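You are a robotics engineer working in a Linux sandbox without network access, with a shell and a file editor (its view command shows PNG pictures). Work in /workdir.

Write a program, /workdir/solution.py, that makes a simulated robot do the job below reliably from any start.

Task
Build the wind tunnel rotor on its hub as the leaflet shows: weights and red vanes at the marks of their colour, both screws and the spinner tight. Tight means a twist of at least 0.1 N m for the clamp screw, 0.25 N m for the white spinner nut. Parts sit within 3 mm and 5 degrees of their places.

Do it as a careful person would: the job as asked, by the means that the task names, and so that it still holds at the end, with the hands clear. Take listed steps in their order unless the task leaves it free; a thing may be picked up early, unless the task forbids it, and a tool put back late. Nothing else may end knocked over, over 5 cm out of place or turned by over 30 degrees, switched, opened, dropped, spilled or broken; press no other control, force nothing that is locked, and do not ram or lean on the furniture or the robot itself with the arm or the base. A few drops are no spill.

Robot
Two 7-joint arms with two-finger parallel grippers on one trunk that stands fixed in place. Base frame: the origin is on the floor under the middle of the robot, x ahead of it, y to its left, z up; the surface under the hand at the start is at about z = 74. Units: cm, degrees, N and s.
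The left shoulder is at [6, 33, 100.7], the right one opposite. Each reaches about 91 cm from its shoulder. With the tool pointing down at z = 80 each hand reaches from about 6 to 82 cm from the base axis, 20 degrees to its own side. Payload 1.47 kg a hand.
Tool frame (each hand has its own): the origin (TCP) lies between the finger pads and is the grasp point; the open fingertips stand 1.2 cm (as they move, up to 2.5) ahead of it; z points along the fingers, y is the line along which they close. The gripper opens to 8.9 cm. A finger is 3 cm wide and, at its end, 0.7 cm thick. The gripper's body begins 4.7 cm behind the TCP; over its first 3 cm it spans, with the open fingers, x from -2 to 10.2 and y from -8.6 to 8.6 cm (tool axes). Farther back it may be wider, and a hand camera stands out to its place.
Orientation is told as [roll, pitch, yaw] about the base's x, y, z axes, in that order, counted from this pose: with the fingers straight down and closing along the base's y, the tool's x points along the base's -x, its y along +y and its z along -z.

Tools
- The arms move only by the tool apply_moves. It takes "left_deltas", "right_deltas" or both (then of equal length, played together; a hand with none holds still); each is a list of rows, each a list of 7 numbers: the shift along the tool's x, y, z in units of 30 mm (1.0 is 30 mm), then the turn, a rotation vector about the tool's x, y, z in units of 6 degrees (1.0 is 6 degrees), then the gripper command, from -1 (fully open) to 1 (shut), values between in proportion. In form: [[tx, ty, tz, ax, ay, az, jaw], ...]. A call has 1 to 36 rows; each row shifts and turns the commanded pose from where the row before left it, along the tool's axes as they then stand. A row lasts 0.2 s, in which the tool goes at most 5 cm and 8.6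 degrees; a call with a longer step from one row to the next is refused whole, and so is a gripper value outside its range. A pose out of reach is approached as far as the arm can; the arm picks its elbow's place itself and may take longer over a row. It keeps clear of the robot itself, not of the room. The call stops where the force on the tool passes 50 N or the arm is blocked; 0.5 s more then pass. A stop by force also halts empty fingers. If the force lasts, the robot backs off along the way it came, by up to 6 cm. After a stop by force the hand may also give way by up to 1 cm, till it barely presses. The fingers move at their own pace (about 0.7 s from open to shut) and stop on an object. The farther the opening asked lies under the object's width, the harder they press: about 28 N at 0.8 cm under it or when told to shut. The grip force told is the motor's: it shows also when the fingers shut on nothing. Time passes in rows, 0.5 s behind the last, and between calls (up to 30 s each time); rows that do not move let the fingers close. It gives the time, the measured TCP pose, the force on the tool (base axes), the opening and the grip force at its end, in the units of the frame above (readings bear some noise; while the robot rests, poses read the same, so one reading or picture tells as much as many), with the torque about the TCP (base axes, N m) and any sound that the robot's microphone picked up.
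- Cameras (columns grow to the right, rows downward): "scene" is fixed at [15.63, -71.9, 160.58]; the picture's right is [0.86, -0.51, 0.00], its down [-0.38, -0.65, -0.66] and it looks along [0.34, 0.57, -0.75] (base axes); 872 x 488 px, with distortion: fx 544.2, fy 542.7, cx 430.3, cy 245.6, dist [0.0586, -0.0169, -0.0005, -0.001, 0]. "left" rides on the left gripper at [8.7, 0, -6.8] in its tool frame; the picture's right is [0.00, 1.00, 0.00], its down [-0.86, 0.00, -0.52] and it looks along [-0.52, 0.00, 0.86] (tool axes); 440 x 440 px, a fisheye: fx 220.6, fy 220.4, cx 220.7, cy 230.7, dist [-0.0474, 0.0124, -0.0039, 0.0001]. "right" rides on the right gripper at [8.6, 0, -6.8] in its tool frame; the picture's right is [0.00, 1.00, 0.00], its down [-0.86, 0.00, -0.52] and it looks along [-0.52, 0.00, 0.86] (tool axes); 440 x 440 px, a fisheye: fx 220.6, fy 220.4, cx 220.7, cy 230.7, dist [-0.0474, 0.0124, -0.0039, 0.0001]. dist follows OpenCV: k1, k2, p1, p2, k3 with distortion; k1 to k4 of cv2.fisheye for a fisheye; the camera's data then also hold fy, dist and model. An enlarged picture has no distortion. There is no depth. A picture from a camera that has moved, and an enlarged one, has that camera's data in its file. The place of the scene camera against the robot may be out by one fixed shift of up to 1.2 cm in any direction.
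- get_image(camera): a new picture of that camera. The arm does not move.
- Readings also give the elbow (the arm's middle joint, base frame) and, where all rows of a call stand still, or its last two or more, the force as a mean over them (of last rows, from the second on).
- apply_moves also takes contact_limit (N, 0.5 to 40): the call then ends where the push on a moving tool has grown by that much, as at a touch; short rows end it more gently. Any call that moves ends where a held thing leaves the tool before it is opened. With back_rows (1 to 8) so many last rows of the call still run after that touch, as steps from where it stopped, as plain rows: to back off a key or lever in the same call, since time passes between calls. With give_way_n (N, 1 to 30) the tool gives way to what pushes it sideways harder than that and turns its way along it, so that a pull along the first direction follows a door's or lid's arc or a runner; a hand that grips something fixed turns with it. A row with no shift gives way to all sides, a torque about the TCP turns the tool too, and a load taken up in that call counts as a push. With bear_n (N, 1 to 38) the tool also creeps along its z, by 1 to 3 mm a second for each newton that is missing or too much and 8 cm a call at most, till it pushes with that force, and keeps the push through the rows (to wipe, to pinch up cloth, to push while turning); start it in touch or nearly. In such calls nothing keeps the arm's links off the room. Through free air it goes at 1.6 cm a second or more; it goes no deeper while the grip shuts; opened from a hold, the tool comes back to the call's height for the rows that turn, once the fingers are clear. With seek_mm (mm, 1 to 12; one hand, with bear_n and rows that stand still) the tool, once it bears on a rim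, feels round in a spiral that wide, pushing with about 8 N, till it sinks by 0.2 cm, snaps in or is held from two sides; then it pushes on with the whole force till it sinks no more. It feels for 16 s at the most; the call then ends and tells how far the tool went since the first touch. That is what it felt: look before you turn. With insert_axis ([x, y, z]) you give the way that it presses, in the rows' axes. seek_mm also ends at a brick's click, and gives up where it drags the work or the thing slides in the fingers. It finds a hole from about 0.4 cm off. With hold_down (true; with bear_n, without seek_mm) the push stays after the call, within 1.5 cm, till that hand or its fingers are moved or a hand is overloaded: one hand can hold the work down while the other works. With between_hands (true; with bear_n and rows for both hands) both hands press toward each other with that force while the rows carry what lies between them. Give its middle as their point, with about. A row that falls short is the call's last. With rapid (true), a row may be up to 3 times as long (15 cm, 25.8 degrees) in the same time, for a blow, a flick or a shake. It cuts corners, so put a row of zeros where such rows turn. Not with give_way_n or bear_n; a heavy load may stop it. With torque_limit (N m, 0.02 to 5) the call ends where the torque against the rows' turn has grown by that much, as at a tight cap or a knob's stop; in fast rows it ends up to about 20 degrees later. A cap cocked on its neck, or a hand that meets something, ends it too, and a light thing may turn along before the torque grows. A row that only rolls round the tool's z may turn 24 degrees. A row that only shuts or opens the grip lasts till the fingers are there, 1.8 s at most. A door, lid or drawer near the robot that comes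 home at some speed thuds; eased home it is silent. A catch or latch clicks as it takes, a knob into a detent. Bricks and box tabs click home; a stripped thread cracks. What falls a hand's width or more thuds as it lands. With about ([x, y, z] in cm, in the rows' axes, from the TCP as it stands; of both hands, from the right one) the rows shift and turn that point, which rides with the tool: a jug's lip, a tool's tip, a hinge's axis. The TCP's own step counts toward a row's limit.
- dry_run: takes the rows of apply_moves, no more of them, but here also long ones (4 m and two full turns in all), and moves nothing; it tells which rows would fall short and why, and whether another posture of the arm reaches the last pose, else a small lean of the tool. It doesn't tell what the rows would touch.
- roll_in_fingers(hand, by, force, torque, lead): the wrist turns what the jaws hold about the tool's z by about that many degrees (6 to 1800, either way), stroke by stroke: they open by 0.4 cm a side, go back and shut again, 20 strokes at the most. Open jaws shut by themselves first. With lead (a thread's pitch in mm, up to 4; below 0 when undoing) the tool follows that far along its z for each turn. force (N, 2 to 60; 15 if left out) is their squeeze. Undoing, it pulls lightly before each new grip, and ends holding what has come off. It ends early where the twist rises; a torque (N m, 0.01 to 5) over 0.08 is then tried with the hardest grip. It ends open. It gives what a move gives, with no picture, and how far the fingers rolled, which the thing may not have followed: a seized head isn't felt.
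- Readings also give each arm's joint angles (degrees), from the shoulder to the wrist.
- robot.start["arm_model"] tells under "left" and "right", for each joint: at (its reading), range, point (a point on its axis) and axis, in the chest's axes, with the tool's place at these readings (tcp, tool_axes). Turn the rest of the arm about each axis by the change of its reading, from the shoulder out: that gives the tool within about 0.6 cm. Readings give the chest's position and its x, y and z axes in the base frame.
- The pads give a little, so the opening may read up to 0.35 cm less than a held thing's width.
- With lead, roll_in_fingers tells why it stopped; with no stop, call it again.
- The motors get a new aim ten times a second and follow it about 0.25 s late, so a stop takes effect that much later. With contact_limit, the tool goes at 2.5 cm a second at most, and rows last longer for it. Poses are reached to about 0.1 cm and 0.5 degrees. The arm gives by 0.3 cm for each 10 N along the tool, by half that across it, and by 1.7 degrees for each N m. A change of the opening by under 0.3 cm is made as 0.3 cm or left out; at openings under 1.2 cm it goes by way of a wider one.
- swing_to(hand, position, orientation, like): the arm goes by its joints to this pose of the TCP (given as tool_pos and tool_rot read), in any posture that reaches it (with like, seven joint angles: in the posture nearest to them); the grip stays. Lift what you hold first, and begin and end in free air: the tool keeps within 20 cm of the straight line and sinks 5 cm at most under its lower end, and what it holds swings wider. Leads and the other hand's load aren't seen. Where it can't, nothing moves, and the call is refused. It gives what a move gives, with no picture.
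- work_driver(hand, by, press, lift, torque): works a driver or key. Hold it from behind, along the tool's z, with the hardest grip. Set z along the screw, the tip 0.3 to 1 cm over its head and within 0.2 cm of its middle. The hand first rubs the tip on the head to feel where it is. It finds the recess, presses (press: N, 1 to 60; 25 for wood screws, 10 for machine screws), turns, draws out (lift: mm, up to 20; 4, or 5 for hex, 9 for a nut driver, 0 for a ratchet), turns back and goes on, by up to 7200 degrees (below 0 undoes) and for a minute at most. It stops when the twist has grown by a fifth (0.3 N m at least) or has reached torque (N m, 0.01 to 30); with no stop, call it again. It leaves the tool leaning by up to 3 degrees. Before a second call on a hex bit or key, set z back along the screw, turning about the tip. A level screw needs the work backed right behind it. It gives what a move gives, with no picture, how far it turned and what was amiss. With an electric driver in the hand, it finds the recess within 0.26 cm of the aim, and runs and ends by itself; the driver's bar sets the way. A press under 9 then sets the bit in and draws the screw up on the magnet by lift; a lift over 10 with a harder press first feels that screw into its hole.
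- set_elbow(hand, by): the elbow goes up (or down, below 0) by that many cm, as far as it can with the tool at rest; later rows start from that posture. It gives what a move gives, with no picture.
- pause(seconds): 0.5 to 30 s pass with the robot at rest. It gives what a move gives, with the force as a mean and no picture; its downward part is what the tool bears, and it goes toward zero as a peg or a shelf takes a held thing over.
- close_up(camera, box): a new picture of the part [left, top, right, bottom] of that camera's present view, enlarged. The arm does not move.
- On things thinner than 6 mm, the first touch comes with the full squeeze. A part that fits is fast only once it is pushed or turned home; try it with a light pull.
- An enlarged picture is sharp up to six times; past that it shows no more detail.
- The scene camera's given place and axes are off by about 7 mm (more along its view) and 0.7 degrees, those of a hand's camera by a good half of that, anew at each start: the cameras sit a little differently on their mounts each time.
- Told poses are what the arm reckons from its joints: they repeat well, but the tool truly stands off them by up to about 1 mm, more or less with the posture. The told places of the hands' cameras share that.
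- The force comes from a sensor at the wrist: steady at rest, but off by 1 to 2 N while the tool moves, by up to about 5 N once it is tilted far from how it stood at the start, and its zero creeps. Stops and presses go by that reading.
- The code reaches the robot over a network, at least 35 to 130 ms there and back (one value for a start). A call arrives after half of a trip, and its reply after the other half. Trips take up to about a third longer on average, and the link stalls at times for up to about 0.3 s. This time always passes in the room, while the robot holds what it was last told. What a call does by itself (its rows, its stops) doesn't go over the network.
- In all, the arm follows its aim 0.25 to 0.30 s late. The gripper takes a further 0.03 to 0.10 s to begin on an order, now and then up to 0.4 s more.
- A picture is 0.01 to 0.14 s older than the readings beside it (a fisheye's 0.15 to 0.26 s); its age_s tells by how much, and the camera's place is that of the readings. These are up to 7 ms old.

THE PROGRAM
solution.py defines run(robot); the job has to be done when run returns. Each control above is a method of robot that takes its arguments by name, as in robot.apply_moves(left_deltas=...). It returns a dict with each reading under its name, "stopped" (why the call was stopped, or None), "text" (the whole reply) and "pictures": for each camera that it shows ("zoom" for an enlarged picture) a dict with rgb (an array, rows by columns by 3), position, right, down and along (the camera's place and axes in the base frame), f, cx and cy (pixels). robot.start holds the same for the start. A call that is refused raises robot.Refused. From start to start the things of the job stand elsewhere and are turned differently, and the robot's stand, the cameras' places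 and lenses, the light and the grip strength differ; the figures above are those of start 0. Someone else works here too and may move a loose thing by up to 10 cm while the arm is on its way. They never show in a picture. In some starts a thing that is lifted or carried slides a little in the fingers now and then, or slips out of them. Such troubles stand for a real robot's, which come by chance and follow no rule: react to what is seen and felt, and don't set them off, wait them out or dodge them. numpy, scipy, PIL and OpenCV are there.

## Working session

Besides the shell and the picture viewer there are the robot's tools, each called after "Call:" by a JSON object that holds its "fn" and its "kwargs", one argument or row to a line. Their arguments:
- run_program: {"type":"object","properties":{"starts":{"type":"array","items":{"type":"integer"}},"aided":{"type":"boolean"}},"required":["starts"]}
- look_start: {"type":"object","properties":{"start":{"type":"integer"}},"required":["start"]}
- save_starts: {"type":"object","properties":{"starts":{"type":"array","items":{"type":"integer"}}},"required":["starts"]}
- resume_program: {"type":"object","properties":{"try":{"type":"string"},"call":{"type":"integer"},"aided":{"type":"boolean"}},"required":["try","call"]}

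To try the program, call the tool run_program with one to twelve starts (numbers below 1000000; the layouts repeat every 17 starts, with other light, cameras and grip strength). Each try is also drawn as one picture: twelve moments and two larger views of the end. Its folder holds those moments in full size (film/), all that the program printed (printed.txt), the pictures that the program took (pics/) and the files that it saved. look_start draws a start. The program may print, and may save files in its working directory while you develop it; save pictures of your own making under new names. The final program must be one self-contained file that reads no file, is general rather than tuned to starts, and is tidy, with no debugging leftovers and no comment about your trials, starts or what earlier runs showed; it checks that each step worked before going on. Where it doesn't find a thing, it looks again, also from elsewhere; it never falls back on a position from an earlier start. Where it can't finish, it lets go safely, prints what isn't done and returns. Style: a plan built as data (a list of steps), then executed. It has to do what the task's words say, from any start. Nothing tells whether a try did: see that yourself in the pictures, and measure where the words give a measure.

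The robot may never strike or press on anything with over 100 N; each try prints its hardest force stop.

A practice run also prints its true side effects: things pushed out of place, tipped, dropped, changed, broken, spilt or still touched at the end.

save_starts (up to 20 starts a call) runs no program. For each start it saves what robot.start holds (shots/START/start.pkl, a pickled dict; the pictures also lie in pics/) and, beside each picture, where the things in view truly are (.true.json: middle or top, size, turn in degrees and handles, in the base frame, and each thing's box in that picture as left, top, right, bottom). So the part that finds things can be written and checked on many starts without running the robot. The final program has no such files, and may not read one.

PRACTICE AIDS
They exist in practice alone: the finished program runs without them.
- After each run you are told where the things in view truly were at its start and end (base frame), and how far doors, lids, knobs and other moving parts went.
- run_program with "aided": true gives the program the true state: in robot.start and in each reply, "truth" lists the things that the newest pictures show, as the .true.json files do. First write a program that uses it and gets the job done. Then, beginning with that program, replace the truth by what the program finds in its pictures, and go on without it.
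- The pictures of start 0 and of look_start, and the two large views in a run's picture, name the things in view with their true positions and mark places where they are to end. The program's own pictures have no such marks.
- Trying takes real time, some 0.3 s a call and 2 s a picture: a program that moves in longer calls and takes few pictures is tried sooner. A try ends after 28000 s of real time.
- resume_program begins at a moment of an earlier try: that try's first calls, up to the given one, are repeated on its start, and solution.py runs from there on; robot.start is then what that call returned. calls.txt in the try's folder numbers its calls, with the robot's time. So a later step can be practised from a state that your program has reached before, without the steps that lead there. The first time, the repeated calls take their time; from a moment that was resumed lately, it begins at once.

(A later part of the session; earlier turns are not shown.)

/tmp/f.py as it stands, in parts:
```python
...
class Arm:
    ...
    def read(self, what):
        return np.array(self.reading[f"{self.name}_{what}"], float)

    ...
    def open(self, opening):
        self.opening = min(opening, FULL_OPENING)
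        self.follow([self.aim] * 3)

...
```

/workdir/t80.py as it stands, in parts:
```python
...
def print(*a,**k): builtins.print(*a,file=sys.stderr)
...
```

```bash
cd /workdir && cat src/30_arm.py
```

```text
# ------------------------------------------------------------------ an arm

def line(start, goal, step=3.0):
    """The poses of a straight path, one for each row."""
    far, angle = gap(start, goal)
    n = max(1, math.ceil(max(far / step, angle / min(8.0, 3 * step + 1))))
    return [between(start, goal, k / n) for k in range(1, n + 1)]


def through(corners, step):
    """The poses of a path that goes straight from corner to corner."""
    return [where for a, b in zip(corners, corners[1:]) if gap(a, b)[0] > 1e-6 for where in line(a, b, step)]


class Arm:
    """One arm with its gripper and camera."""

    def __init__(self, robot, name):
        start = robot.start
        self.robot, self.name, self.reading = robot, name, start
        self.side = 1.0 if name == "left" else -1.0
        chest = pose(start["chest position"], np.array(start["chest axes"], float).T)
        self.chain = Chain(start["arm_model"][name], chest)
        self.home = upright((33, 45 * self.side, 114), 180 + 20 * self.side)
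        self.aim, self.opening = self.pose, FULL_OPENING
        self.lens = start["pictures"][name]
        self.mount, self.fix = inv(self.pose) @ View(self.lens).told, np.eye(4)
        self.balance = np.ones(3, np.float32)
        self.trail = [self.aim]             # its last way across the bench
        self.hub = None                     # the hub's pose as this arm reckons it
        self.load, self.grip = None, None   # what it holds, and how

    def read(self, what):
        return np.array(self.reading[f"{self.name}_{what}"], float)

    @property
    def pose(self):
        r = Rotation.from_euler("xyz", self.read("tool_rot"), degrees=True).as_matrix()
        return pose(self.read("tool_pos"), r @ DOWN)

    @property
    def width(self):
        return float(self.read("gripper_width"))

    @property
    def joints(self):
        return self.read("joint angles")

    @property
    def camera(self):
        """The camera's pose in the tool's frame."""
        return self.mount @ self.fix

    @property
    def skin(self):
        """Points on the hand and its load, or on the empty hand as it is and is to be, in the tool's frame."""
        if self.load:
            return np.vstack([hand(round(self.width, 1)).skin, carried(inv(self.grip.tool), self.load.kind.skin)])
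        return np.vstack([hand(width).skin for width in {round(self.width, 1), round(self.opening, 1)}])

    @property
    def bulk(self):
        """The hand, its load and the forearm, as things that the other arm has to avoid."""
        return [Thing(hand(round(self.width, 1)), self.pose), Thing(FOREARM, self.chain.forearm(self.joints)),
                *([self.load] if self.load else [])]

    def bearing(self, point):
        return heading(np.asarray(point) - self.chain.shoulder)

    def posture(self, goal):
        """Joint angles for this pose if it is within easy reach, else None."""
        q = self.chain.solve(goal)
        return q if q is not None and abs(q[6]) < 160 else None

    def has_strayed(self):
        """Whether the joints have drifted far from the posture that the plans count on."""
        q = self.chain.solve(self.aim)
        return q is not None and np.abs(q - self.joints).max() > 40

    # Moving.

    def follow(self, path, **options):
        """Plays a list of poses. Returns why it was stopped, or None."""
        jaw = float(np.clip(1 - 2 * self.opening / FULL_OPENING, -1, 1))
        for i in range(0, len(path), 36):
            part = path[i:i + 36]
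            steps = [inv(a) @ b for a, b in zip([self.aim] + part, part)]
            rows = [[*map(float, step[:3, 3] / 3), *map(float, rotv(step) / 6), jaw] for step in steps]
            self.reading = self.robot.apply_moves(**{self.name + "_deltas": rows}, **options)
            stopped = self.reading["stopped"]
            self.aim = self.pose if stopped else part[-1]
            self.keep_track()
            if stopped:
                return stopped
        return None

    def keep_track(self):
        """Notes where the load is now, or that it is gone."""
        if self.load:
            self.load.where = self.pose @ inv(self.grip.tool)
            if self.width < 0.4 * self.grip.width:
                thing, self.load = self.load, None
                thing.sure = False
                raise Trouble(f"the {thing.kind.name} slipped out of the {self.name} hand")

    def call(self, control, **arguments):
        """Runs one of the robot's own routines with this hand. Returns its report."""
        self.reading = getattr(self.robot, control)(hand=self.name, **arguments)
        self.aim = self.pose
        self.keep_track()
        return self.reading["text"]

    def go(self, path, within=0.3):
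        """Moves through free air, and corrects the end till it is within so many cm."""
        goal, idle = path[-1], self.read("force")
        for _ in range(4):
            if self.follow(path + [goal]) or norm(self.read("force") - idle) > 10:
                self.relax()
                raise Trouble(f"the {self.name} arm met something on its way")
            far, angle = gap(self.pose, goal)
            self.aim = between(self.aim, self.pose, 1.0 if far > 0.2 or angle > 1 else 0.6)
            if far < within and angle < 0.4 + 4 * within:
                return
            path = line(self.aim, goal)
        if far > within + 0.3 or angle > 3:
            raise OutOfReach(f"the {self.name} arm fell {far:.1f} cm and {angle:.0f} degrees short")

    def move(self, goal, step=3.0, within=0.3):
        self.go(line(self.aim, goal, step), within)

    def feel(self, goal, force=4.0, step=0.4, via=None):
        """Moves toward the goal till it touches something. Returns how far short it ended."""
        via = between(self.aim, goal, 0.1) if via is None else via
        way = unit(goal[:3, 3] - via[:3, 3])
        self.follow(line(self.aim, via, step) + line(via, goal, step) + [goal], contact_limit=force)
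        return float((goal[:3, 3] - self.pose[:3, 3]) @ way)

    def sink(self, height, gently=False):
        """Goes straight down till it touches something. Returns how far above this height that was."""
        beyond, force, step = (0.3, 2.5, 0.1) if gently else (0.7, 4.0, 0.3)
        self.feel(moved(self.aim, (height - beyond - self.aim[2, 3]) * EZ), force, step)
        return self.pose[2, 3] - height

    def is_held(self):
        """Tries with a light pull whether the load is fast."""
        return self.feel(moved(self.aim, 0.8 * EZ), 6, 0.2) > 0.5

    def relax(self):
        """Ends a push: a move that is stopped at once takes the arm's aim back to where it stands."""
        self.follow([moved(self.aim, 0.4 * unit(self.read("force")))], contact_limit=1)
        self.aim = self.pose

    def push(self, height, force):
        """Presses down till the tool is at this height or bears this force. Returns the height reached.

        The arm gives sideways under the load; that is made up for, so that the push stays straight.
        What sticks under the full force is rocked a little, as it may be cocked in its hole.
        """
        start, idle, sways = self.pose, self.read("force"), [0, 45]
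        for _ in range(30):
            load = self.read("force") - idle
            stuck = load[2] > force - 2
            if self.pose[2, 3] < height or stuck and not sways:
                break
            step = (start - self.pose)[:3, 3] + 0.03 * load
            step[2] = -min(0.35, (force - load[2]) / 25)
            path = line(self.aim, moved(self.aim, step), 0.12)
            if stuck:
                first, end = sways.pop(), path[-1]
                path += through([end, *(moved(end, ray(first + a, 0.15)) for a in (0, 180, 90, 270)), end], 0.1)
            if self.follow(path):
                break
        reached = self.pose[2, 3]
        self.follow(line(self.aim, between(self.aim, self.pose, 0.85), 0.5))
        self.relax()
        return reached

    def seek(self, radius):
        """Feels round for a hole under the load."""
        down = self.aim[:3, :3].T @ -EZ
        if not self.follow([self.aim] * 3, bear_n=8, seek_mm=10 * radius, insert_axis=down.tolist()):
            self.relax()

    def open(self, opening):
        self.opening = min(opening, FULL_OPENING)
        self.follow([self.aim] * 3)

    def glide(self, start, goal, step=3.0):
        """A straight path on which the wrist turns the way that its joints allow."""
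        q0, q1 = self.joints, self.chain.solve(goal, margin=0)
        if q1 is None:
            return line(start, goal, step)
        e0, e1 = (rotv(inv(self.chain.forward(q)[0]) @ p) for q, p in ((q0, start), (q1, goal)))
        fine = [start]
        for s in np.linspace(0, 1, 13)[1:]:
            r = self.chain.forward(q0 + (q1 - q0) * s)[0][:3, :3] @ rotm(e0 + (e1 - e0) * s)
            fine += line(fine[-1], pose(start[:3, 3] * (1 - s) + goal[:3, 3] * s, r), 0.4)
        rows = [start]
        for here, after in zip(fine[1:], fine[2:]):
            far, angle = gap(rows[-1], after)
            if far > step or angle > 8.3:
                rows.append(here)
        return rows[1:] + [goal]

    def swing(self, goal):
        """Goes by the joints, into the posture that the plans count on."""
        q = self.posture(goal)
        if np.abs(q - self.joints).max() > 15:
            angles = Rotation.from_matrix(goal[:3, :3] @ DOWN).as_euler("xyz", degrees=True)
            with contextlib.suppress(self.robot.Refused):
                self.call("swing_to", position=goal[:3, 3].tolist(), orientation=angles.tolist(), like=q.tolist())

    # Looking.

    def close_up(self, points, border=0.0):
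        """An enlarged picture that holds these points and a border (cm) round them."""
        c = put(inv(self.pose @ self.camera), np.atleast_2d(points))
        depth = np.maximum(c[:, 2:], 1.0)
        low, high = ((c[:, :2] - border) / depth).min(0), ((c[:, :2] + border) / depth).max(0)
        part = self.box_for(np.clip((low + high) / 2, -1.1, 1.1), np.clip((high - low).max() / 2, 0.165, 1.2))
        view = View(self.robot.close_up(camera=self.name, box=part)["pictures"]["zoom"], self.fix)
        view.balance, view.tool = self.balance, view.told @ inv(self.mount)
        view.fingers = placed(view.tool, finger_pieces(self.width) + [PALM])
        return view

    def box_for(self, middle, half):
        """The part of the fisheye picture whose enlargement is this square of the image plane."""
        lens, s, one = self.lens, np.linspace(-1, 1, 9), np.ones(9)

        def side(x, y):
            xy = middle + half * np.c_[x, y]
            r = np.maximum(np.linalg.norm(xy, axis=1, keepdims=True), 1e-9)
            bent = sum(k * np.arctan(r) ** (2 * i + 1) for i, k in enumerate([1, *lens["dist"]]))
            return xy * bent / r * (lens["f"], lens["fy"]) + (lens["cx"], lens["cy"])
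        low = np.array([side(-one, s)[:, 0].max(), side(s, -one)[:, 1].max()])
        high = np.array([side(one, s)[:, 0].min(), side(s, one)[:, 1].min()])
        centre, last = (low + high) / 2, np.array(lens["rgb"].shape[1::-1]) - 1
        corners = np.clip([np.minimum(low, centre - 12), np.maximum(high, centre + 12)], 0, last)
        return [int(round(v)) for v in corners.ravel()]

    def viewpoints(self, target, toward, distance):
        """Tool poses that put the camera at this distance from the target, the likeliest first.

        toward is the wanted direction from the target to the camera.
        """
        bearing, choices = self.bearing(target), []
        leans = [(0, 0), *itertools.product((15, 30, 45), range(0, 360, 45))]
        for (lean, aside), spin in itertools.product(leans, range(-135, 136, 15)):
            r = rotm(ray(bearing + aside - 90, lean)) @ rotm((0, 0, bearing + 180 + spin)) @ DOWN
            for sight in (12, 22, 32):
                look = rotm((0, -sight, 0)) @ EZ
                miss = math.degrees(math.acos(np.clip(-(r @ look) @ unit(toward), -1, 1)))
                cost = miss + 0.4 * lean - 4 * (r[:, 0] @ self.aim[:3, 0])
                choices.append((cost, pose(target - r @ (self.camera[:3, 3] + look * distance), r)))
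        return [where for _, where in sorted(choices, key=lambda c: c[0])]
```

```bash
cd /workdir && cat src/70_job.py
```

```text
# ----------------------------------------------------------------- the job

SCREW_SET, BIT_HOME = 1.22, 1.83        # above the hub: a loose screw's foot, the bit's tip in a tight one
SPINNER_SET, SPINNER_HOME = 7.5, 6.6    # the spinner's foot on the end of its thread, and when it is tight
SCREW_TWIST, SPINNER_TWIST = 0.3, 0.4   # N m
# How the fingertips are put on top of a part to feel its height and to press it home.
TOUCHES = {kind: from_above(top, opening, 0, (0,) if kind.round else SQUARE, (0, -20, 20)) for kind, top, opening in (
    (BLUE_WEIGHT, 2.8, 0), (BRASS_WEIGHT, 2.8, 0), (DOWEL, 4.4, 0), (RED_VANE, 1.38, 0), (BLACK_VANE, 1.38, 0),
    (CLAMP, 2.1, 2.4), (YELLOW, 1.8, 3.0), (GREEN, 1.3, 3.0), (NUT, 5.6, 0))}


def is_home(height):
    """Whether a part is in its seat, by how far above its due height its top is felt."""
    return -0.5 < height < 0.2


def is_in(thing, seat):
    """Whether a part is so far in its seat that it needs pressing at the most."""
    off, play = (thing.where - seat)[:3, 3], {DOWEL: 1.3, CLAMP_SCREW: 0.7}.get(thing.kind, 0.25)
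    return norm(off[:2]) < 0.25 and abs(off[2]) < play and tilt_of(thing.where) < 5


class Job(Handler):
    """The steps of the build."""

    def part_at(self, kind, seat):
        return next((t for t in self.things if t.fitted and t.kind is kind and gap(t.where, seat)[0] < 1.5), None)

    def as_reckoned(self, arm, where):
        """A pose at the hub, as this arm has to be told it."""
        return arm.hub @ inv(self.hub) @ where

    def next_part(self, kind, seat):
        """The loose thing of this kind that is nearest to the seat. Looks for one if none is known."""
        for searching in (False, True):
            if searching:
                self.take_stock()
            for thing in sorted(self.loose(kind), key=lambda t: (t.shut_in, norm(t.middle - seat[:3, 3]))):
                thing = thing if thing.sure else self.make_sure(thing, seat)
                if thing:
                    return thing
        thing = self.pick_out(kind, self.survey)
        if not thing:
            raise Lost(f"no {kind.name} is to be seen")
        self.things.append(thing)
        return thing

    def clear_the_way(self, vane, seat):
        """Moves aside the parts that this vane's blade would shut in."""
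        blade = Thing(vane.kind, seat)
        for thing in self.neighbours(blade, 15):
            if thing is not vane and not self.is_handy(thing, blade) \
                    and (thing in self.neighbours(blade, 8) or self.is_handy(thing)):
                self.put_aside(thing)

    def bring(self, kind, seat):
        """Gets a thing of this kind into a hand that can fit it. Returns the stance to fit it in."""
        for _ in range(4):
            thing = self.next_part(kind, seat)
            if kind in VANES:
                self.clear_the_way(thing, seat)
            route = self.route(thing, seat)
            if route:
                return self.carry(thing, route)
            if kind is DRIVER or not (self.put_aside(thing, seat)
                                      or any(map(self.put_aside, self.neighbours(thing, 8)))):
                thing.shut_in, thing.sure = True, False
        raise Trouble(f"there is no way to bring the {kind.name} to its place")

    def height_of(self, arm, thing, seat, press):
        """Feels how far a part stands above its seat, after pressing it down if that is asked."""
        stance = next(filter(None, (self.stance(a, thing, seat, grip) for grip in sorted(
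            TOUCHES[thing.kind], key=lambda g: g.cost) for a in (arm, self.other(arm)))), None)
        if not stance:
            raise Trouble(f"the top of the {thing.kind.name} is out of reach")
        arm, goal = stance.arm, self.as_reckoned(stance.arm, stance.where) @ stance.grip.tool
        arm.opening = stance.grip.width
        self.travel(arm, moved(goal, 2.5 * EZ), 0.15)
        height = arm.sink(goal[2, 3])
        trace("height", thing.kind.name, height)
        for _ in range(2 if press else 0):
            if height > (0.04 if thing.kind is DOWEL else 0.12):
                arm.push(goal[2, 3] - 0.12, 42)
                height = arm.sink(goal[2, 3])
                trace("pressed", height)
        self.let_go(arm)
        return height

    def fit_part(self, kind, seat):
        thing, arm = self.next_part(kind, seat), self.arms[1]
        if not is_in(thing, seat):
            _, arm, _, where = self.bring(kind, seat)
            thing = arm.load
            self.insert(arm, self.as_reckoned(arm, where))
            self.let_go(arm)
        thing.where = seat.copy()
        if kind is not CLAMP_SCREW:
            height = self.height_of(arm, thing, seat, True)
            if not is_home(height):
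                thing.where, thing.sure = moved(seat, height * EZ), height > 0
                raise Trouble(f"the top of the {kind.name} is {height:.1f} cm off its height")
        thing.fitted = True

    def aim_driver(self, arm, screw, head):
        """Sets the bit over a screw's head."""
        self.hover(arm, moved(head, 2.5 * EZ))
        self.touch_disc(arm, head)
        view = arm.close_up([head[:3, 3], arm.load.where[:3, 3]], 2.0)
        tip, _ = fit([view], [([BIT_TIP], "any")], view.tool @ inv(arm.grip.tool), (0.2, 0.2, 0, 0, 0, 0), 0.25, 0.4)
        where, share = fit([view], [(SCREW[1:], "any")], moved(head, -(SHANK + HEAD) * EZ), (0.1, 0.1, 0, 0, 0, 0), 0.2)
        trace("aim", (tip - view.tool @ inv(arm.grip.tool))[:2, 3], (where - head)[:2, 3], share)
        note([view], DRIVER, tip)
        note([view], CLAMP_SCREW, where)
        if share < (0.2 if screw.sure else 0.6):
            screw.fitted = screw.sure = False
            raise Lost("the screw is not to be made out in its hole")
        arm.grip = replace(arm.grip, tool=inv(tip) @ view.tool)
        arm.move(pose(put(where, (0, 0, SHANK + HEAD + 0.7)), head[:3, :3]) @ arm.grip.tool, 1.0, 0.06)

    def tighten_screw(self, kind, seat):
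        screw, head = self.part_at(kind, seat), seat @ shift(z=SHANK + HEAD)
        stance = next((self.stance(arm, arm.load, head, arm.grip) for arm in self.arms if arm.load), None)
        if not stance:
            self.free_hands()
            stance = self.bring(DRIVER, head)
        arm = stance.arm
        self.aim_driver(arm, screw, self.as_reckoned(arm, stance.where))
        for _ in range(3):
            report = arm.call("work_driver", by=3600, press=10, lift=4, torque=SCREW_TWIST)
            height = arm.load.where[2, 3] - arm.hub[2, 3] - BIT_HOME
            trace("driven", height)
            screw.tight = "twist" in report and abs(height) < 0.3
            if screw.tight or arm.reading["stopped"]:
                break
        self.lift(arm)
        if not screw.tight:
            screw.fitted, screw.sure = height > -0.4, False
            raise Trouble(f"the screw is not tight; the bit ended {height:.1f} cm above its depth")

    def start_spinner(self, kind, seat):
        """Gives the spinner its first half turn under a light push, and tries it with a light pull."""
        _, arm, grip, where = self.bring(kind, seat)
        where = min((where @ like for like in ROUND), key=lambda start: sum(
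            arm.posture(start @ grip.tool @ turn(z=angle)) is None for angle in range(0, 181, 30)))
        self.insert(arm, self.as_reckoned(arm, where))
        arm.follow([arm.aim] * 3 + line(arm.aim, arm.aim @ turn(z=170)), bear_n=4)
        arm.aim = arm.pose
        if not arm.is_held():
            raise Trouble("the spinner has not caught its thread")
        spinner = arm.load
        self.let_go(arm)
        spinner.where, spinner.fitted = seat.copy(), True

    def roll(self, arm, spinner):
        """Turns the spinner down its thread. Tells whether it has come tight."""
        report = arm.call("roll_in_fingers", by=1800, lead=1.5, torque=SPINNER_TWIST)
        arm.opening = arm.width
        if arm.width < 5:
            spinner.fitted = spinner.sure = False
            raise Lost("the spinner is not on its thread")
        return "torque asked for" in report

    def tighten_spinner(self, kind, seat):
        spinner = self.part_at(kind, seat)
        stances = self.stances(spinner, spinner.where, GRIPS[kind][0])
        if not stances:
            raise Trouble("the spinner is out of reach")
        _, arm, grip, where = stances[0]
        goal = self.as_reckoned(arm, moved(where, -0.2 * EZ)) @ grip.tool
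        arm.opening = grip.width + grip.play
        self.travel(arm, goal @ shift(z=-HOVER), 0.1)
        tight = arm.feel(goal, step=0.5) < 0.35 and any(self.roll(arm, spinner) for _ in range(6))
        self.let_go(arm)
        height = self.height_of(arm, spinner, moved(seat, (SPINNER_HOME - SPINNER_SET) * EZ), False)
        spinner.tight = tight and is_home(height)
        if not spinner.tight:
            raise Trouble(f"the spinner is not tight; its top is {height:.1f} cm off its height")

    def is_fitted(self, kind, seat):
        return bool(self.part_at(kind, seat))

    def is_tight(self, kind, seat):
        return self.is_fitted(kind, seat) and self.part_at(kind, seat).tight

    def put_back(self, kind, seat):
        self.free_hands()

    def is_back(self, kind, seat):
        return not any(arm.load for arm in self.arms)


Step = namedtuple("Step", "name action check kind seat")


def make_plan(hub, blue_holes):
    """The steps in the leaflet's order, with their seats in the base frame."""
    def fitting(kind, seats):
        return [Step(f"fit {kind.name} {i + 1}", Job.fit_part, Job.is_fitted, kind, hub @ seat)
                for i, seat in enumerate(seats)]
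    holes = [pose(ring - 1.6 * EZ) for ring in HUB_RINGS]
    screws = [pose(post + SCREW_SET * EZ) for post in POSTS]
    return [
        *fitting(BLUE_WEIGHT, [holes[k] for k in range(4) if k in blue_holes]),
        *fitting(BRASS_WEIGHT, [holes[k] for k in range(4) if k not in blue_holes]),
        *fitting(DOWEL, [pose(hole - 1.6 * EZ) for hole in PIN_HOLES]),
        *fitting(RED_VANE, SOCKETS[::4]),
        *fitting(BLACK_VANE, SOCKETS[1:4] + SOCKETS[5:]),
        *fitting(CLAMP, [turn(z=67.5) @ shift(z=POST_HEIGHT)]),
        *fitting(CLAMP_SCREW, screws),
        *(Step(f"tighten screw {i + 1}", Job.tighten_screw, Job.is_tight, CLAMP_SCREW, hub @ seat)
          for i, seat in enumerate(screws)),
        Step("put the driver back", Job.put_back, Job.is_back, DRIVER, None),
        *fitting(YELLOW, [shift(z=3.5)]),
        *fitting(GREEN, [shift(z=5.3)]),
        Step("start the spinner on its thread", Job.start_spinner, Job.is_fitted, NUT, hub @ shift(z=SPINNER_SET)),
        Step("tighten the spinner", Job.tighten_spinner, Job.is_tight, NUT, hub @ shift(z=SPINNER_SET)),
    ]


def attempt(robot, name, action, *arguments):
    """Runs an action and tells whether it went through."""
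    try:
        action(*arguments)
    except (Trouble, robot.Refused) as trouble:
        print(f"{name}: {trouble}")
        trace("TROUBLE", name, trouble)
        return False
    return True


def execute(robot, job, plan):
    """Works at the first step that is not done till all are done, or till one has failed too often."""
    tries = Counter()
    while True:
        step = next((s for s in plan if not s.check(job, s.kind, s.seat)), None)
        if not step or tries[step.name] >= 10:
            return
        job.setbacks = tries[step.name]
        tries[step.name] += 1
        if tries[step.name] % 4 == 0:
            attempt(robot, "look over the bench again", job.take_stock)
        trace("STEP", step.name)
        if attempt(robot, step.name, step.action, job, step.kind, step.seat):
            job.failures.clear()
        elif not any(attempt(robot, "free the hands", job.free_hands) for _ in range(4)):
            return


def run(robot):
    job = Job(robot)
    job.unfold()
    if not any(attempt(robot, "look over the bench", job.take_stock) for _ in range(3)):
        print("Not done: the whole build, as the hub was not found.")
        return
    plan = make_plan(job.hub, job.blue_holes)
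    execute(robot, job, plan)
    for arm in job.arms:
        attempt(robot, "let go", job.give_up_load, arm)
        attempt(robot, "clear the hands", job.park, arm)
    left = [step.name for step in plan if not step.check(job, step.kind, step.seat)]
    print("Not done: " + ", ".join(left) if left else "The rotor is built.")
```

```bash
cd /workdir && grep -n "SCREW\|screw" src/2*.py src/4*.py src/5*.py | cut -c1-220; sed -n '/^def in_fingers/,/^def /p' src/40_find.py; cat an.py | head -40; cat lg.sh; ls; ls runs 2>/dev/null | tail -30
```

```text
src/25_models.py:73:SCREW = [lathe((0.22, 0), (0.29, 0.08), (0.29, SHANK)),
src/28_kinds.py:28:              "pin": [(x, 2.1, 0.7) for x in (-6.3, -2.1)], "screw": [(x, 2.1, 0.38) for x in (2.1, 6.3)]}
src/28_kinds.py:44:CLAMP_SCREW = Kind("screw", SCREW, "metal", [(SCREW, "any")], rests=((0, 75),), alike=ROUND)
src/28_kinds.py:52:                                (CLAMP_SCREW, "screw", 1.12))}
src/28_kinds.py:55:PLAY_IN_SLOT = {DRIVER: (0.4, 0.4, 0, 0, 0, 8), CLAMP_SCREW: (0.1, 0.1, 0.15, 0, 0, 0)}
src/28_kinds.py:65:SPINS = {LEAFLET: (0, 180), TRAY_KIND: (0, 180), RACK_KIND: (0, 180), CLAMP_SCREW: range(0, 360, 60),
src/28_kinds.py:68:         (BLACK_VANE, 6), (NUT, 1), (BLUE_WEIGHT, 2), (BRASS_WEIGHT, 2), (DOWEL, 2), (CLAMP_SCREW, 2))
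src/40_find.py:234:def on_end(views, screw, known):
src/40_find.py:235:    """The same screw standing on its tip or on its head, if one of these rare poses fits very well."""
src/40_find.py:236:    neck, floor = pose(put(screw.where, SHANK * EZ)), screw.corners[:, 2].min()
src/40_find.py:237:    things = (lying_near(views, screw.kind, screw.kind.settled(neck @ turn(y=tilt), floor), known, False)
src/40_find.py:285:                   lambda: on_end(views, best, known) if kind is CLAMP_SCREW and best.quality else []):
src/40_find.py:289:            if kind is CLAMP_SCREW and thing.quality > best.quality:
src/40_find.py:299:    Of a screw its own hand sees too little, so it is placed across the other's line of sight only.
src/40_find.py:301:    if kind is CLAMP_SCREW:
src/45_grips.py:63:def screw_head_grips():
src/45_grips.py:64:    """Grips on a screw's head. The slanted ones end parallel to fingers that hold its shank."""
src/45_grips.py:88:    CLAMP_SCREW: (screw_head_grips(),
src/45_grips.py:135:    CLAMP_SCREW: loosely(shift(z=1.0) @ turn(y=15), 0.5, 1.3, 1.2, range(0, 180, 30)),
def in_fingers(own, other, kind, guess, hide, askew=0.0):
    """Where a held thing is, by the views of the hand that holds it and of the other: (pose, share found).

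    It may have slid along the pads and turned between them, and may meet them so many degrees askew.
    Of a screw its own hand sees too little, so it is placed across the other's line of sight only.
    """
    if kind is CLAMP_SCREW:
        return fit([other], kind.features, guess, (0.5, 0.5, 0, 2, 2, 2), 0.2, 0.6, hide, other.pose[:3, :3])
    views, pads, axes, best = [own, other], own.tool @ shift(z=1.5), own.tool[:3, :3], (guess, 0.0)
    freedom = (1, 0.1, 1, askew, 15, 4 if kind is CLAMP else askew)
    for angle, search in ((0, 0), (0, 0.8), *itertools.product((0, -12, 12, -26, 26, -45, 45), [1.8])):
        turned = pads @ turn(y=angle) @ inv(pads) @ guess
        for searched in (views, [other]) if search else (views,):
            where, _ = fit(searched, kind.features, turned, freedom, 0.35, search, hide, axes)
            where, _ = fit(views, kind.features, where, freedom, 0.3, 0, hide, axes)
            share = np.mean([fit([view], kind.features, where, np.zeros(6), 0.1, 0, hide)[1] for view in views])
            best = max(best, (where, share - 0.02 * search - abs(angle) / 500), key=lambda found: found[1])
        if search and best[1] > (0.8 if kind.colour == "metal" else 0.65):
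            break
    return best
# anomalies of runs
import sys,re,glob
exec(open('/workdir/dev.py').read())
for d in sorted(glob.glob(f'/workdir/runs/{sys.argv[1]}*'),key=lambda d:int(d.split('start')[1])):
    if not __import__("os").path.exists(d+"/log.txt"): continue
    run=d.split('/')[-1]; out=[]; step=''; ins=0; seeks=0; lows=[]
    try: S=states(run); w=workplace(run,min(k for k in S if k!='start'))
    except Exception as e: w=None
    worst=(99,); low=(999,)
    for l in open(d+'/log.txt'):
        m=re.match(r'\[(\d+) \d+s r\d+ (p\d+)\] (.*)',l)
        if m:
            n,p,s=m.groups(); s=re.sub(' +',' ',s.replace('np.float64','')); a=s.split(); tag=f'{n}/{p} '
            if a[0]=='STEP': step=s[5:]; ins=0
            if a[0]=='insert': ins+=1; seeks+=ins==2
            if a[0] in('TROUBLE','load2','no') or a[0]=='insert' and ins>2 or a[0] in('sight','handover','aim','examined','calibrated') and re.match(r'0\.[0-4]',a[-1]) or a[0] in('pressed','driven') and abs(float(a[-1])+.07)>.12 or a[0]=='height' and 'pin' not in s and abs(float(a[-1])+.07)>.12 or a[0]=='examined' and s.count('[')<2: out.append(tag+s[:130])
        m=re.match(r'   #(\d+) \w+ (\w) .* q\[(.*?)\] (.*)',l)
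        if m:
            r=m.group(4)
            if re.search('leant|passed its limit|blocked|fell short|out of reach|heard: (?!click)',r): out.append('#'+m.group(1)+' '+('seek ' if 'seek_mm' in l else '')+(re.search(r'heard[^|]*',r).group(0) if 'heard' in r else r[:110]))
            if w:
                arm=w.arms[m.group(2)=='r']; q=np.array(eval(m.group(3)),float); P=arm.chain.forward(q)[1]
                L=carried(arm.chain.forearm(q),FOREARM.skin)
                worst=min(worst,min([(round(t.distance(L,8),1),t.kind.name,m.group(1)) for t in w.things if t.kind in(DRIVER,LEAFLET)],default=(99,))); low=min(low,(round(P[3][2]),m.group(1)))
        if 'refused' in l: out.append(l.strip()[:150])
    print('==',run,'last:',step,'| seeks',seeks,'links',worst,'elbow',low); print('\n'.join('  '+o for o in out[:int(sys.argv[2]) if len(sys.argv)>2 else 14])) if out else None
#!/bin/bash
# lg.sh RUN from to [all]
python3 - "$@" <<'PY'
import sys,re
run,a,b=sys.argv[1],int(sys.argv[2]),int(sys.argv[3]); al=len(sys.argv)>4
for l in open(f'/workdir/runs/{run}/log.txt'):
    m=re.match(r'\[(\d+) \d+s r\d+ (p\d+)\]|   #(\d+)',l)
    n=int(m.group(1) or m.group(3)) if m else n
    if not a<=n<=b: continue
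    if l[0]=='[':
        s=(f'{n} {m.group(2)}'+l[m.end():] if m else l).replace('np.float64','')
        if not al and re.search(r' (reach -?0\.[01]|width)',s): continue
        print(re.sub(' +',' ',s.strip())[:200])
    elif al: l=re.sub(r'stopped in row (\d+) \(\w+ hand\): the force on the tool changed.*?as the tool got.*?(\||$)',r'touch@\1 ',l); print(re.sub(' +',' ',re.sub(r'(left|right) joints allow.*?\]|q\[.*?\]|T\[.*?\]|apply |[{}\',]','',l.rstrip()) if sys.argv[4]=='a' else l.rstrip())[:260])
PY
__pycache__
an.py
ba0.pkl
ba0.py
base0.py
build.sh
data
dev.py
e1.py
ed.py
exp
final.py
final_033.py
fitshape.py
fv.py
lg.sh
meas.py
meas2.py
mk.sh
mm.sh
mock.py
mont.py
mos2.py
mosaic.py
o1.txt
o2.txt
pics
pk.py
runs
sh.py
shots
solution.py
src
src_020
src_021
src_024
src_025
src_026
src_032
src_033
src_036
src_038
src_041
src_old
start0
t1.py
t10.py
t11.py
t12.py
t13.py
t14.py
t15.py
t16.py
t17.py
t2.py
t20.py
t21.py
t22.py
t23.py
t24.py
t25.py
t26.py
t27.py
t28.py
t29.py
t3.py
t30.py
t31.py
t32.py
t33.py
t34.py
t35.py
t36.py
t37.py
t38.py
t39.py
t4.py
t40.py
t41.py
t42.py
t43.py
t44.py
t45.py
t46.py
t47.py
t48.py
t49.py
t5.py
t50.py
t51.py
t52.py
t53.py
t54.py
t55.py
t56.py
t57.py
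t58.py
t59.py
t6.py
t60.py
t61.py
t62.py
t63.py
t64.py
t65.py
t66.py
t67.py
t68.py
t69.py
t7.py
t7.sh
t70.py
t71.py
t72.py
t73.py
t74.py
t75.py
t76.py
t77.py
t78.py
t79.py
t8.py
t80.py
t9.py
top.py
v
zp.py
038_start88
038_start89
038_start90
038_start91
039_start84
040_start84
041_start100
041_start101
041_start102
041_start103
041_start92
041_start93
041_start94
041_start95
041_start96
041_start97
041_start98
041_start99
042_start104
042_start105
042_start106
042_start107
042_start108
042_start109
042_start110
042_start111
042_start112
042_start116
042_start118
042_start120
```

```bash
cd /workdir && cat > t81.py <<'E'
import re,glob,sys
for d in sorted(sum((glob.glob(f'/workdir/runs/{r}_*') for r in sys.argv[1:]),[])):
    try: L=open(d+'/log.txt').read().split('\n')
    except: continue
    out=[];on=False
    for l in L:
        m=re.match(r'\[(\d+) \d+s r\d+ (p\d+)\] (.*)',l)
        if not m: continue
        s=re.sub(' +',' ',m.group(3).replace('np.float64',''))
        if s.startswith('STEP'):
            on='fit screw' in s
            if on: out.append('\n   S'+s[-1]+'@'+m.group(1)+':')
            continue
        if not on: continue
        if s.startswith('route'): out.append('R%d'%s.count("('"))
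        if s.startswith('load '): out.append('L'+re.sub(r'\s+',',',s[5:]))
        if s.startswith('load2'): out.append('LL'+re.sub(r'\s+',',',s[6:]))
        if s.startswith('insert'): out.append('i'+s.split()[2])
        if s.startswith('TROUBLE'): out.append('T')
    print(d.split('/')[-1],' '.join(out))
E
python3 t81.py 037 038 041 | cut -c1-230
```

```text
037_start68 
   S1@598: R1 L[0.01,0.01,0.04],0.00,1.00 i-0.10 
   S2@615: R1 L[-0.13,-0.01,-0.16],0.00,0.98 LL[-0.11,0.11,-0.08],0.42,0.92,1 i0.17
037_start69 
   S1@577: R1 L[0.02,0.04,0.04],0.00,1.00 i-0.14 
   S2@592: R1 L[-0.04,0.03,-0.02],0.00,0.98 i0.02
037_start70 
   S1@547: R2 L[-0.04,0.01,-0.04],0.00,1.00 i0.01 T 
   S1@580: 
   S2@591: R1 L[0.01,0.,0.01],0.00,0.71 i-0.08
037_start71 
   S1@626: R2 L[-0.02,0.01,-0.,],0.00,0.83 i0.11 
   S2@660: R1 L[-0.08,0.02,-0.09],0.00,0.98 i-0.03
037_start72 
   S1@556: R1 L[0.04,0.06,0.02],0.00,0.96 i0.11 
   S2@570: R1 L[-0.03,0.03,-0.06],0.00,0.76 i-0.03
037_start73 
037_start74 
   S1@544: R2 L[-0.05,0.03,-0.03],0.00,0.95 i0.01 
   S2@576: R1 L[-0.04,-0.,-0.05],0.00,1.00 i0.09
037_start75 
   S1@571: R2 L[-0.01,0.02,0.01],0.00,1.00 i-0.01 
   S2@608: R1 L[-0.,-0.01,-0.,],0.00,0.96 i-0.07
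037_start76 
   S1@637: R1 L[-0.03,-0.01,-0.02],0.00,1.00 i0.14 
   S2@650: R2 L[-0.03,-0.04,0.04],0.00,0.98 i0.11
037_start77 
   S1@538: R1 L[0.03,0.04,0.06],0.00,1.00 i0.02 
   S2@553: R1 L[-0.04,-0.01,-0.04],0.00,0.90 i0.03
037_start78 
   S1@548: R1 L[-0.02,-0.03,0.01],0.00,1.00 i-0.10 
   S2@562: R1 L[-0.02,0.01,-0.03],0.00,0.73 i-0.01
037_start79 
   S1@787: R1 L[-0.1,0.03,-0.09],0.00,1.00 i0.07 
   S2@802: R1 L[0.07,0.05,0.17],0.00,0.96 LL[,0.07,-0.01,-0.11],0.06,1.00,1 i0.31 T T 
   S2@826:
038_start80 
   S1@638: R1 L[-0.,-0.03,0.01],0.00,0.76 i-0.07 
   S2@655: R1 L[-0.05,-0.06,-0.02],0.00,0.98 i0.02
038_start81 
   S1@638: R1 L[-0.07,0.01,-0.08],0.00,0.98 i0.12 
   S2@652: R1 L[-0.03,-0.04,-0.04],0.00,1.00 i-0.05
038_start82 
   S1@579: R2 L[-0.02,0.02,0.02],0.00,0.91 i0.05 
   S2@614: R1 L[-0.03,0.01,-0.04],0.00,0.96 i-0.08
038_start83 
   S1@570: R1 L[-0.08,0.03,-0.05],0.00,0.98 i0.05 
   S2@587: R1 L[-0.07,0.01,-0.07],0.00,1.00 i0.09
038_start84 
   S1@613: R1 R2 L[-0.02,-0.01,-0.04],0.00,0.89 i-0.14 
   S2@668: R1 L[-0.01,0.05,-0.02],0.00,0.97 i0.01 
   S2@736: T 
   S2@772: T 
   S2@907: T 
   S2@1125: T 
   S2@1353: T 
   S2@1389: T 
   S2@1524:
038_start85 
   S1@574: R1 L[-0.04,0.06,-0.03],0.00,0.98 i0.18 
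   S2@590: R1 L[-0.08,0.06,-0.04],0.00,0.98 i0.07
038_start86 
   S1@591: R1 L[-0.04,0.02,-0.05],0.00,1.00 i0.12 
   S2@605: R1 L[-0.05,-0.02,-0.06],0.00,1.00 i0.02
038_start87 
   S1@573: R2 L[0.03,0.02,0.05],0.00,0.84 i0.22 
   S2@606: R1 L[-0.07,-0.02,-0.06],0.00,1.00 i0.17
038_start88 
   S1@616: R2 L[-0.02,-0.01,-0.,],0.00,1.00 i-0.05 
   S2@650: R1 L[-0.05,-0.,-0.05],0.00,0.98 i-0.01
038_start89 
   S1@578: R1 L[-0.01,0.01,0.01],0.00,1.00 i0.01 
   S2@595: R1 L[-0.07,0.05,-0.08],0.00,0.92 i0.07
038_start90 
   S1@566: R2 L[-0.02,0.03,-0.01],0.00,0.93 i0.07 
   S2@599: R1 L[-0.03,0.01,-0.01],0.00,0.98 i0.01
038_start91 
   S1@580: R2 L[0.01,0.03,0.06],0.00,1.00 i0.05 
   S2@616: R1 L[-0.,0.01,0.01],0.00,1.00 i0.14
041_start100 
   S1@586: R1 L[-0.08,0.01,-0.06],0.00,0.98 i0.07 
   S2@600: R1 L[-0.02,0.03,0.01],0.00,0.98 i0.03
041_start101 
   S1@624: R1 R2 T 
   S1@662: R1 L[-0.08,0.02,-0.01],0.00,1.00 i0.08 
   S2@738: T 
   S2@1163: T 
   S2@1318: T
041_start102 
   S1@634: R1 L[0.,0.03,0.05],0.00,1.00 i0.04 
   S2@649: R1 L[-0.03,-0.03,-0.03],0.00,0.98 i0.04
041_start103 
   S1@654: R1 L[-0.06,-0.01,-0.05],0.00,1.00 i-0.01 
   S2@671: R1 L[-0.08,-0.03,-0.08],0.00,1.00 i0.04
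041_start92 
   S1@622: R2 L[0.03,0.03,0.05],0.00,0.98 i0.17 i0.18 T 
   S1@662: 
   S2@672: R1 L[-0.04,-0.,-0.02],0.00,0.98 i-0.01
041_start93 
   S1@652: R2 L[-0.03,-0.02,0.02],0.00,1.00 i0.07 
   S2@686: R1 L[-0.05,-0.04,-0.07],0.00,1.00 i0.01
041_start94 
   S1@561: R1 L[-0.06,-0.01,-0.05],0.00,1.00 i0.02 
   S2@575: R1 L[-0.04,-0.01,-0.03],0.00,0.91 i0.06
041_start95 
   S1@643: R1 L[-0.04,-0.02,-0.05],0.00,0.62 i-0.01 i0.58 i0.55 i-0.02 
   S2@666: R1 L[-0.03,-0.02,-0.02],0.00,1.00 i0.01 i0.61 i0.66 i0.07 i-0.02
041_start96 
   S1@532: R1 L[-0.,0.,-0.02],0.00,1.00 i-0.12 
   S2@549: R1 L[-0.03,-0.,-0.02],0.00,1.00 i-0.10
041_start97 
   S1@622: R1 L[-0.,-0.05,0.04],0.00,1.00 i-0.05 i-0.05 
   S2@643: R1 L[-0.14,-0.04,-0.17],0.00,0.89 LL[0.12,0.2,0.09],0.11,0.94,1 i-0.38 i0.06 i0.01 i-0.37 i-0.30 i-0.09 i0.07 i0.07 i0.05 i-0.03 i-0.36 i0.03 i0.03 L[-0.04,-0.04,-0.08],0.00,0.79 LL[,0.16,0.08,-0.04],0.02,0.83,1 i0.06 i
   S2@795: R1 L[-0.04,-0.04,-0.05],0.00,0.97 i-0.02 i0.09 i0.10
041_start98 
   S1@610: R1 L[-0.02,0.,-0.,],0.00,1.00 i-0.10 
   S2@627: R1 L[-0.02,0.07,0.06],0.00,0.96 i0.10 i0.01
041_start99 
   S1@596: R2 L[0.02,0.03,0.09],0.00,0.97 i0.02 
   S2@652: R1 L[-0.13,-0.06,-0.17],0.00,0.98 LL[0.04,0.01,0.,],0.39,0.92,1 i-0.16
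```

```bash
cd /workdir && for r in 041_start92 041_start95 041_start97 041_start98; do echo == $r; grep -E "insert screw|STEP fit screw|load" runs/$r/log.txt | awk '/STEP fit screw/{f=1} f' | grep -v "^   #" | sed 's/np.float64//; s/ \+/ /g' | cut -c1-120 | head -48; done
```

```text
== 041_start92
[622 1366s r1528 p130] STEP fit screw 1
[648 1418s r1577 p138] load [0.03 0.03 0.05] 0.00 0.98
[651 1423s r1581 p138] insert screw 0.17 [ 0.1 0. -0.3] [ 0.06 -0.02]
[655 1429s r1588 p138] insert screw 0.18 [-0.3 0.2 -0.3] [ 0.05 -0.03]
[662 1438s r1599 p138] STEP fit screw 1
[672 1460s r1616 p141] STEP fit screw 2
[684 1499s r1651 p144] load [-0.04 -0. -0.02] 0.00 0.98
[686 1503s r1656 p144] insert screw -0.01 [ 0.6 -0.3 -0.2] [ 0.06 -0. ]
[706 1545s r1694 p150] load [0.11 0.02 0.12] 0.00 0.79
[715 1584s r1746 p152] load [-0.02 -0.2 0.2 ] 0.00 0.79
[720 1594s r1762 p154] load2 [ 0.15 -0.2 -0. ] 0.48 0.53 1
[733 1642s r1828 p156] load [ 0.06 -0.17 0.17] 0.00 0.86
[739 1661s r1852 p158] load2 [-0.06 -0.18 0.32] 0.26 0.64 1
[758 1708s r1904 p161] load [-0. 0.13 0.04] 0.00 0.97
[775 1744s r1962 p164] load [0.09 0.13 0.06] 0.00 0.98
[792 1788s r2010 p167] load [-0.02 0.01 0.07] 0.00 0.96
== 041_start95
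[643 1391s r1559 p128] STEP fit screw 1
[651 1407s r1576 p131] load [-0.04 -0.02 -0.05] 0.00 0.62
[653 1412s r1580 p131] insert screw -0.01 [-0.3 0.6 0.2] [-0.04 0.06]
[657 1417s r1588 p131] insert screw 0.58 [-0.7 0.1 0.1] [ 0.12 -0.04]
[660 1422s r1594 p131] insert screw 0.55 [-0.6 -0.1 0.2] [0.12 0.1 ]
[663 1428s r1602 p131] insert screw -0.02 [ 0.2 -0.4 0. ] [-0.02 0.1 ]
[666 1432s r1605 p131] STEP fit screw 2
[676 1457s r1629 p134] load [-0.03 -0.02 -0.02] 0.00 1.00
[681 1464s r1636 p134] insert screw 0.01 [ 0. -0.1 -2.4] [-0.08 0.01]
[685 1470s r1642 p134] insert screw 0.61 [0.2 0.1 0.9] [0.1 0.01]
[688 1475s r1649 p134] insert screw 0.66 [ 0.2 -0.1 0.8] [0.1 0.09]
[691 1481s r1656 p134] insert screw 0.07 [ 0.2 -0.8 0.6] [-0.09 0.09]
[695 1488s r1664 p134] insert screw -0.02 [ 1.8 -0.5 0.4] [-0.07 0.08]
[717 1543s r1711 p140] load [ 0.03 -0.05 -0.11] 0.00 0.71
[727 1590s r1771 p142] load [ 0.04 -0.04 -0.12] 0.00 0.57
[740 1633s r1829 p144] load [-0.05 0.1 0.07] 0.00 0.64
[757 1673s r1863 p147] load [-0.03 -0.07 -0.04] 0.00 0.98
[776 1714s r1910 p150] load [ 0.01 -0.06 -0.02] 0.00 0.96
[807 1782s r1987 p156] load [-0.06 -0.07 -0.08] 0.00 0.94
== 041_start97
[622 1321s r1431 p130] STEP fit screw 1
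[631 1346s r1457 p133] load [-0. -0.05 0.04] 0.00 1.00
[636 1353s r1465 p133] insert screw -0.05 [ 2.4 -3.1 0. ] [ 0.08 -0.01]
[640 1360s r1473 p133] insert screw -0.05 [-0.5 -1.7 0. ] [0.13 0. ]
[643 1364s r1477 p133] STEP fit screw 2
[653 1394s r1506 p136] load [-0.14 -0.04 -0.17] 0.00 0.89
[658 1408s r1522 p138] load2 [0.12 0.2 0.09] 0.11 0.94 1
[662 1415s r1530 p138] insert screw -0.38 [ 0. -1.2 1.8] [0.07 0. ]
[665 1421s r1538 p138] insert screw 0.06 [ 0.5 -1.4 0.8] [0.2 0. ]
[668 1427s r1545 p138] insert screw 0.01 [ 0.4 -1.6 0.7] [0.05 0.12]
[671 1434s r1554 p138] insert screw -0.37 [ 0.7 -1.3 0.7] [-0.07 0.14]
[674 1440s r1560 p138] insert screw -0.30 [ 0.4 -1.3 0.6] [-0.17 -0.02]
[678 1448s r1569 p138] insert screw -0.09 [ 0.5 -1.2 0.6] [-0.06 -0.13]
[681 1454s r1576 p138] insert screw 0.07 [ 0.4 -1.3 1.2] [ 0.12 -0.12]
[684 1460s r1582 p138] insert screw 0.07 [ 0.4 -1.4 1.1] [0.27 0.15]
[687 1466s r1589 p138] insert screw 0.05 [ 0.3 -1.6 0.9] [0. 0.32]
[690 1472s r1596 p138] insert screw -0.03 [ 0.5 -1.1 1. ] [-0.28 0.11]
[693 1478s r1605 p138] insert screw -0.36 [ 0.5 -1.5 1.1] [-0.26 -0.11]
[696 1484s r1614 p138] insert screw 0.03 [ 0.6 -1.5 1.2] [-0.01 -0.34]
[699 1490s r1621 p138] insert screw 0.03 [ 0.3 -1.4 1.2] [ 0.27 -0.13]
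[703 1495s r1627 p139] load [-0.04 -0.04 -0.08] 0.00 0.79
[709 1512s r1645 p141] load2 [ 0.16 0.08 -0.04] 0.02 0.83 1
[711 1516s r1650 p141] insert screw 0.06 [ 0.2 -1.5 1.1] [-0.01 0.02]
[714 1522s r1658 p141] insert screw 0.07 [ 0.2 -1.2 1.3] [0.16 0.05]
[717 1528s r1664 p141] insert screw 0.06 [ 0.2 -1.3 1.4] [0.12 0.11]
[720 1534s r1670 p141] insert screw 0.08 [ 0.2 -1.3 1. ] [-0.08 0.15]
[723 1540s r1677 p141] insert screw -0.06 [ 0.3 -1.3 0.9] [-0.22 -0.09]
[726 1546s r1683 p141] insert screw 0.05 [ 0.1 -1.2 0.9] [-0.09 -0.11]
[729 1552s r1690 p141] insert screw 0.05 [ 0.3 -1.2 0.9] [ 0.15 -0.12]
[732 1558s r1696 p141] insert screw 0.05 [ 0.5 -1. 1.2] [0.25 0.1 ]
[737 1566s r1714 p141] insert screw 0.07 [ 0.2 -1.2 1.1] [0.02 0.31]
[740 1572s r1721 p141] insert screw 0.06 [ 0.4 -1.2 1.2] [-0.19 0.18]
[743 1578s r1729 p141] insert screw -0.33 [ 0.6 -1.1 0.8] [-0.32 -0.2 ]
[749 1588s r1738 p141] insert screw 0.06 [ 0.5 -1.3 1.4] [ 0.02 -0.23]
[752 1593s r1744 p141] insert screw 0.04 [ 0.5 -1.3 1.6] [ 0.27 -0.2 ]
[756 1598s r1749 p142] load [-0.07 0.04 -0.13] 0.00 0.69
[762 1615s r1768 p144] load2 [ 0.12 0.02 -0.04] 0.02 0.75 1
[764 1620s r1772 p144] insert screw 0.08 [ 0.1 -1.4 1.4] [ 0.02 -0. ]
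[767 1625s r1779 p144] insert screw 0.09 [ 0.3 -1.6 1.4] [0.15 0.03]
[770 1631s r1787 p144] insert screw 0.08 [ 0.3 -1.4 1.2] [0.03 0.17]
[773 1637s r1794 p144] insert screw 0.06 [ 0.2 -1.4 1.4] [-0.06 0.11]
[776 1644s r1801 p144] insert screw 0.08 [-0.1 -1.8 1.2] [-0.15 0.01]
[780 1651s r1809 p144] insert screw 0.06 [-0.2 -1.8 1. ] [-0.11 -0.13]
[783 1657s r1815 p144] insert screw -0.05 [ 0.1 -1.6 1.2] [ 0.12 -0.1 ]
[786 1661s r1825 p144] insert screw 0.69 [-0.1 -2.4 0.3] [0.27 0.08]
[795 1683s r1860 p144] STEP fit screw 2
[814 1724s r1899 p150] load [-0.04 -0.04 -0.05] 0.00 0.97
[816 1728s r1903 p150] insert screw -0.02 [-0.3 -0.5 0.6] [ 0.01 -0.01]
== 041_start98
[610 1349s r1443 p117] STEP fit screw 1
[619 1372s r1468 p120] load [-0.02 0. -0. ] 0.00 1.00
[624 1380s r1477 p120] insert screw -0.10 [ 0. -0.3 1.6] [-0.01 -0.12]
[627 1385s r1482 p120] STEP fit screw 2
[638 1419s r1516 p123] load [-0.02 0.07 0.06] 0.00 0.96
[640 1422s r1520 p123] insert screw 0.10 [-0.4 -0.6 0.9] [-0.06 -0.02]
[645 1430s r1534 p123] insert screw 0.01 [-3. 0.1 1.8] [-0.05 -0.01]
[666 1480s r1580 p129] load [-0.06 0.04 0.07] 0.00 0.72
[676 1527s r1643 p131] load [ 0.09 0.1 -0.09] 0.00 0.75
[687 1573s r1704 p133] load [ 0.1 0.16 -0.1 ] 0.00 0.69
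[693 1592s r1726 p135] load2 [-0.02 0.16 -0.05] 0.09 0.73 1
[712 1640s r1772 p138] load [ 0.02 -0.01 -0.08] 0.00 0.99
[728 1677s r1810 p141] load [-0.03 -0.01 -0.08] 0.00 0.99
[746 1720s r1855 p144] load [0.07 0.08 0.15] 0.00 0.92
[751 1735s r1875 p146] load2 [0.07 0.08 0.1 ] 1.50 0.88 1
```

```bash
cd /workdir; ./lg.sh 038_start84 668 745 | head -40
```

```text
668 p136 sight screw [-0.09 -0.09] 0.13 1.00
668 p136 STEP fit screw 2
668 p136 route screw [40.63 23.07 75.82] [('right', 1.08, 2.8)]
671 p137 sight screw [0.03 0.02] 0.11 0.89
673 p138 sight screw [0.08 0.03] 0.01 0.96
678 p139 load [-0.01 0.05 -0.02] 0.00 0.97
681 p139 insert screw 0.01 [-0.4 0.6 0.3] [-0.03 0.02]
684 p140 sight screw [ 0.16 -0.2 ] 0.01 0.94
684 p140 STEP tighten screw 1
693 p143 examined driver [ 71.08 -42.28 85.55] [-0.04 0.02 0. ] 0.00 0.85
693 p143 route driver [ 71.05 -42.26 85.55] [('right', 4.2, 0.5)]
695 p144 sight driver [-0. 0.1] 0.01 0.68
697 p145 sight driver [0.02 0.04] 1.35 0.58
702 p146 load [ 0.09 -0.02 0.02] 0.00 0.63
704 p146 bit 0.03
706 p147 aim [ 0.04 -0.17] [-0.05 0.02] 0.87
710 p147 driven -0.04
711 p147 STEP tighten screw 2
713 p148 load [0.08 0.13 0.03] 0.00 0.72
715 p148 bit -0.03
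717 p149 aim [ 0.06 -0.15] [0.05 0. ] 0.55
722 p149 driven -1.77
723 p149 TROUBLE tighten screw 2 the screw is not tight; the bit ended -1.8 cm above its depth
724 p149 route driver [50.9 -5.69 97.89] [('right', 4.2, 0.3)]
727 p150 load [0.03 0.15 0.04] 0.00 0.57
732 p150 insert driver 5.33 [ 0. -0.2 -1.7] [ 0.03 -0.04]
734 p150 insert driver -0.06 [ 0.2 -0.1 -1.6] [ 0.05 -0.12]
736 p150 STEP fit screw 2
745 p153 examined screw [50.87 -5.58 82.64] [-0.81 0.74 0.18] 75.00 0.92
```

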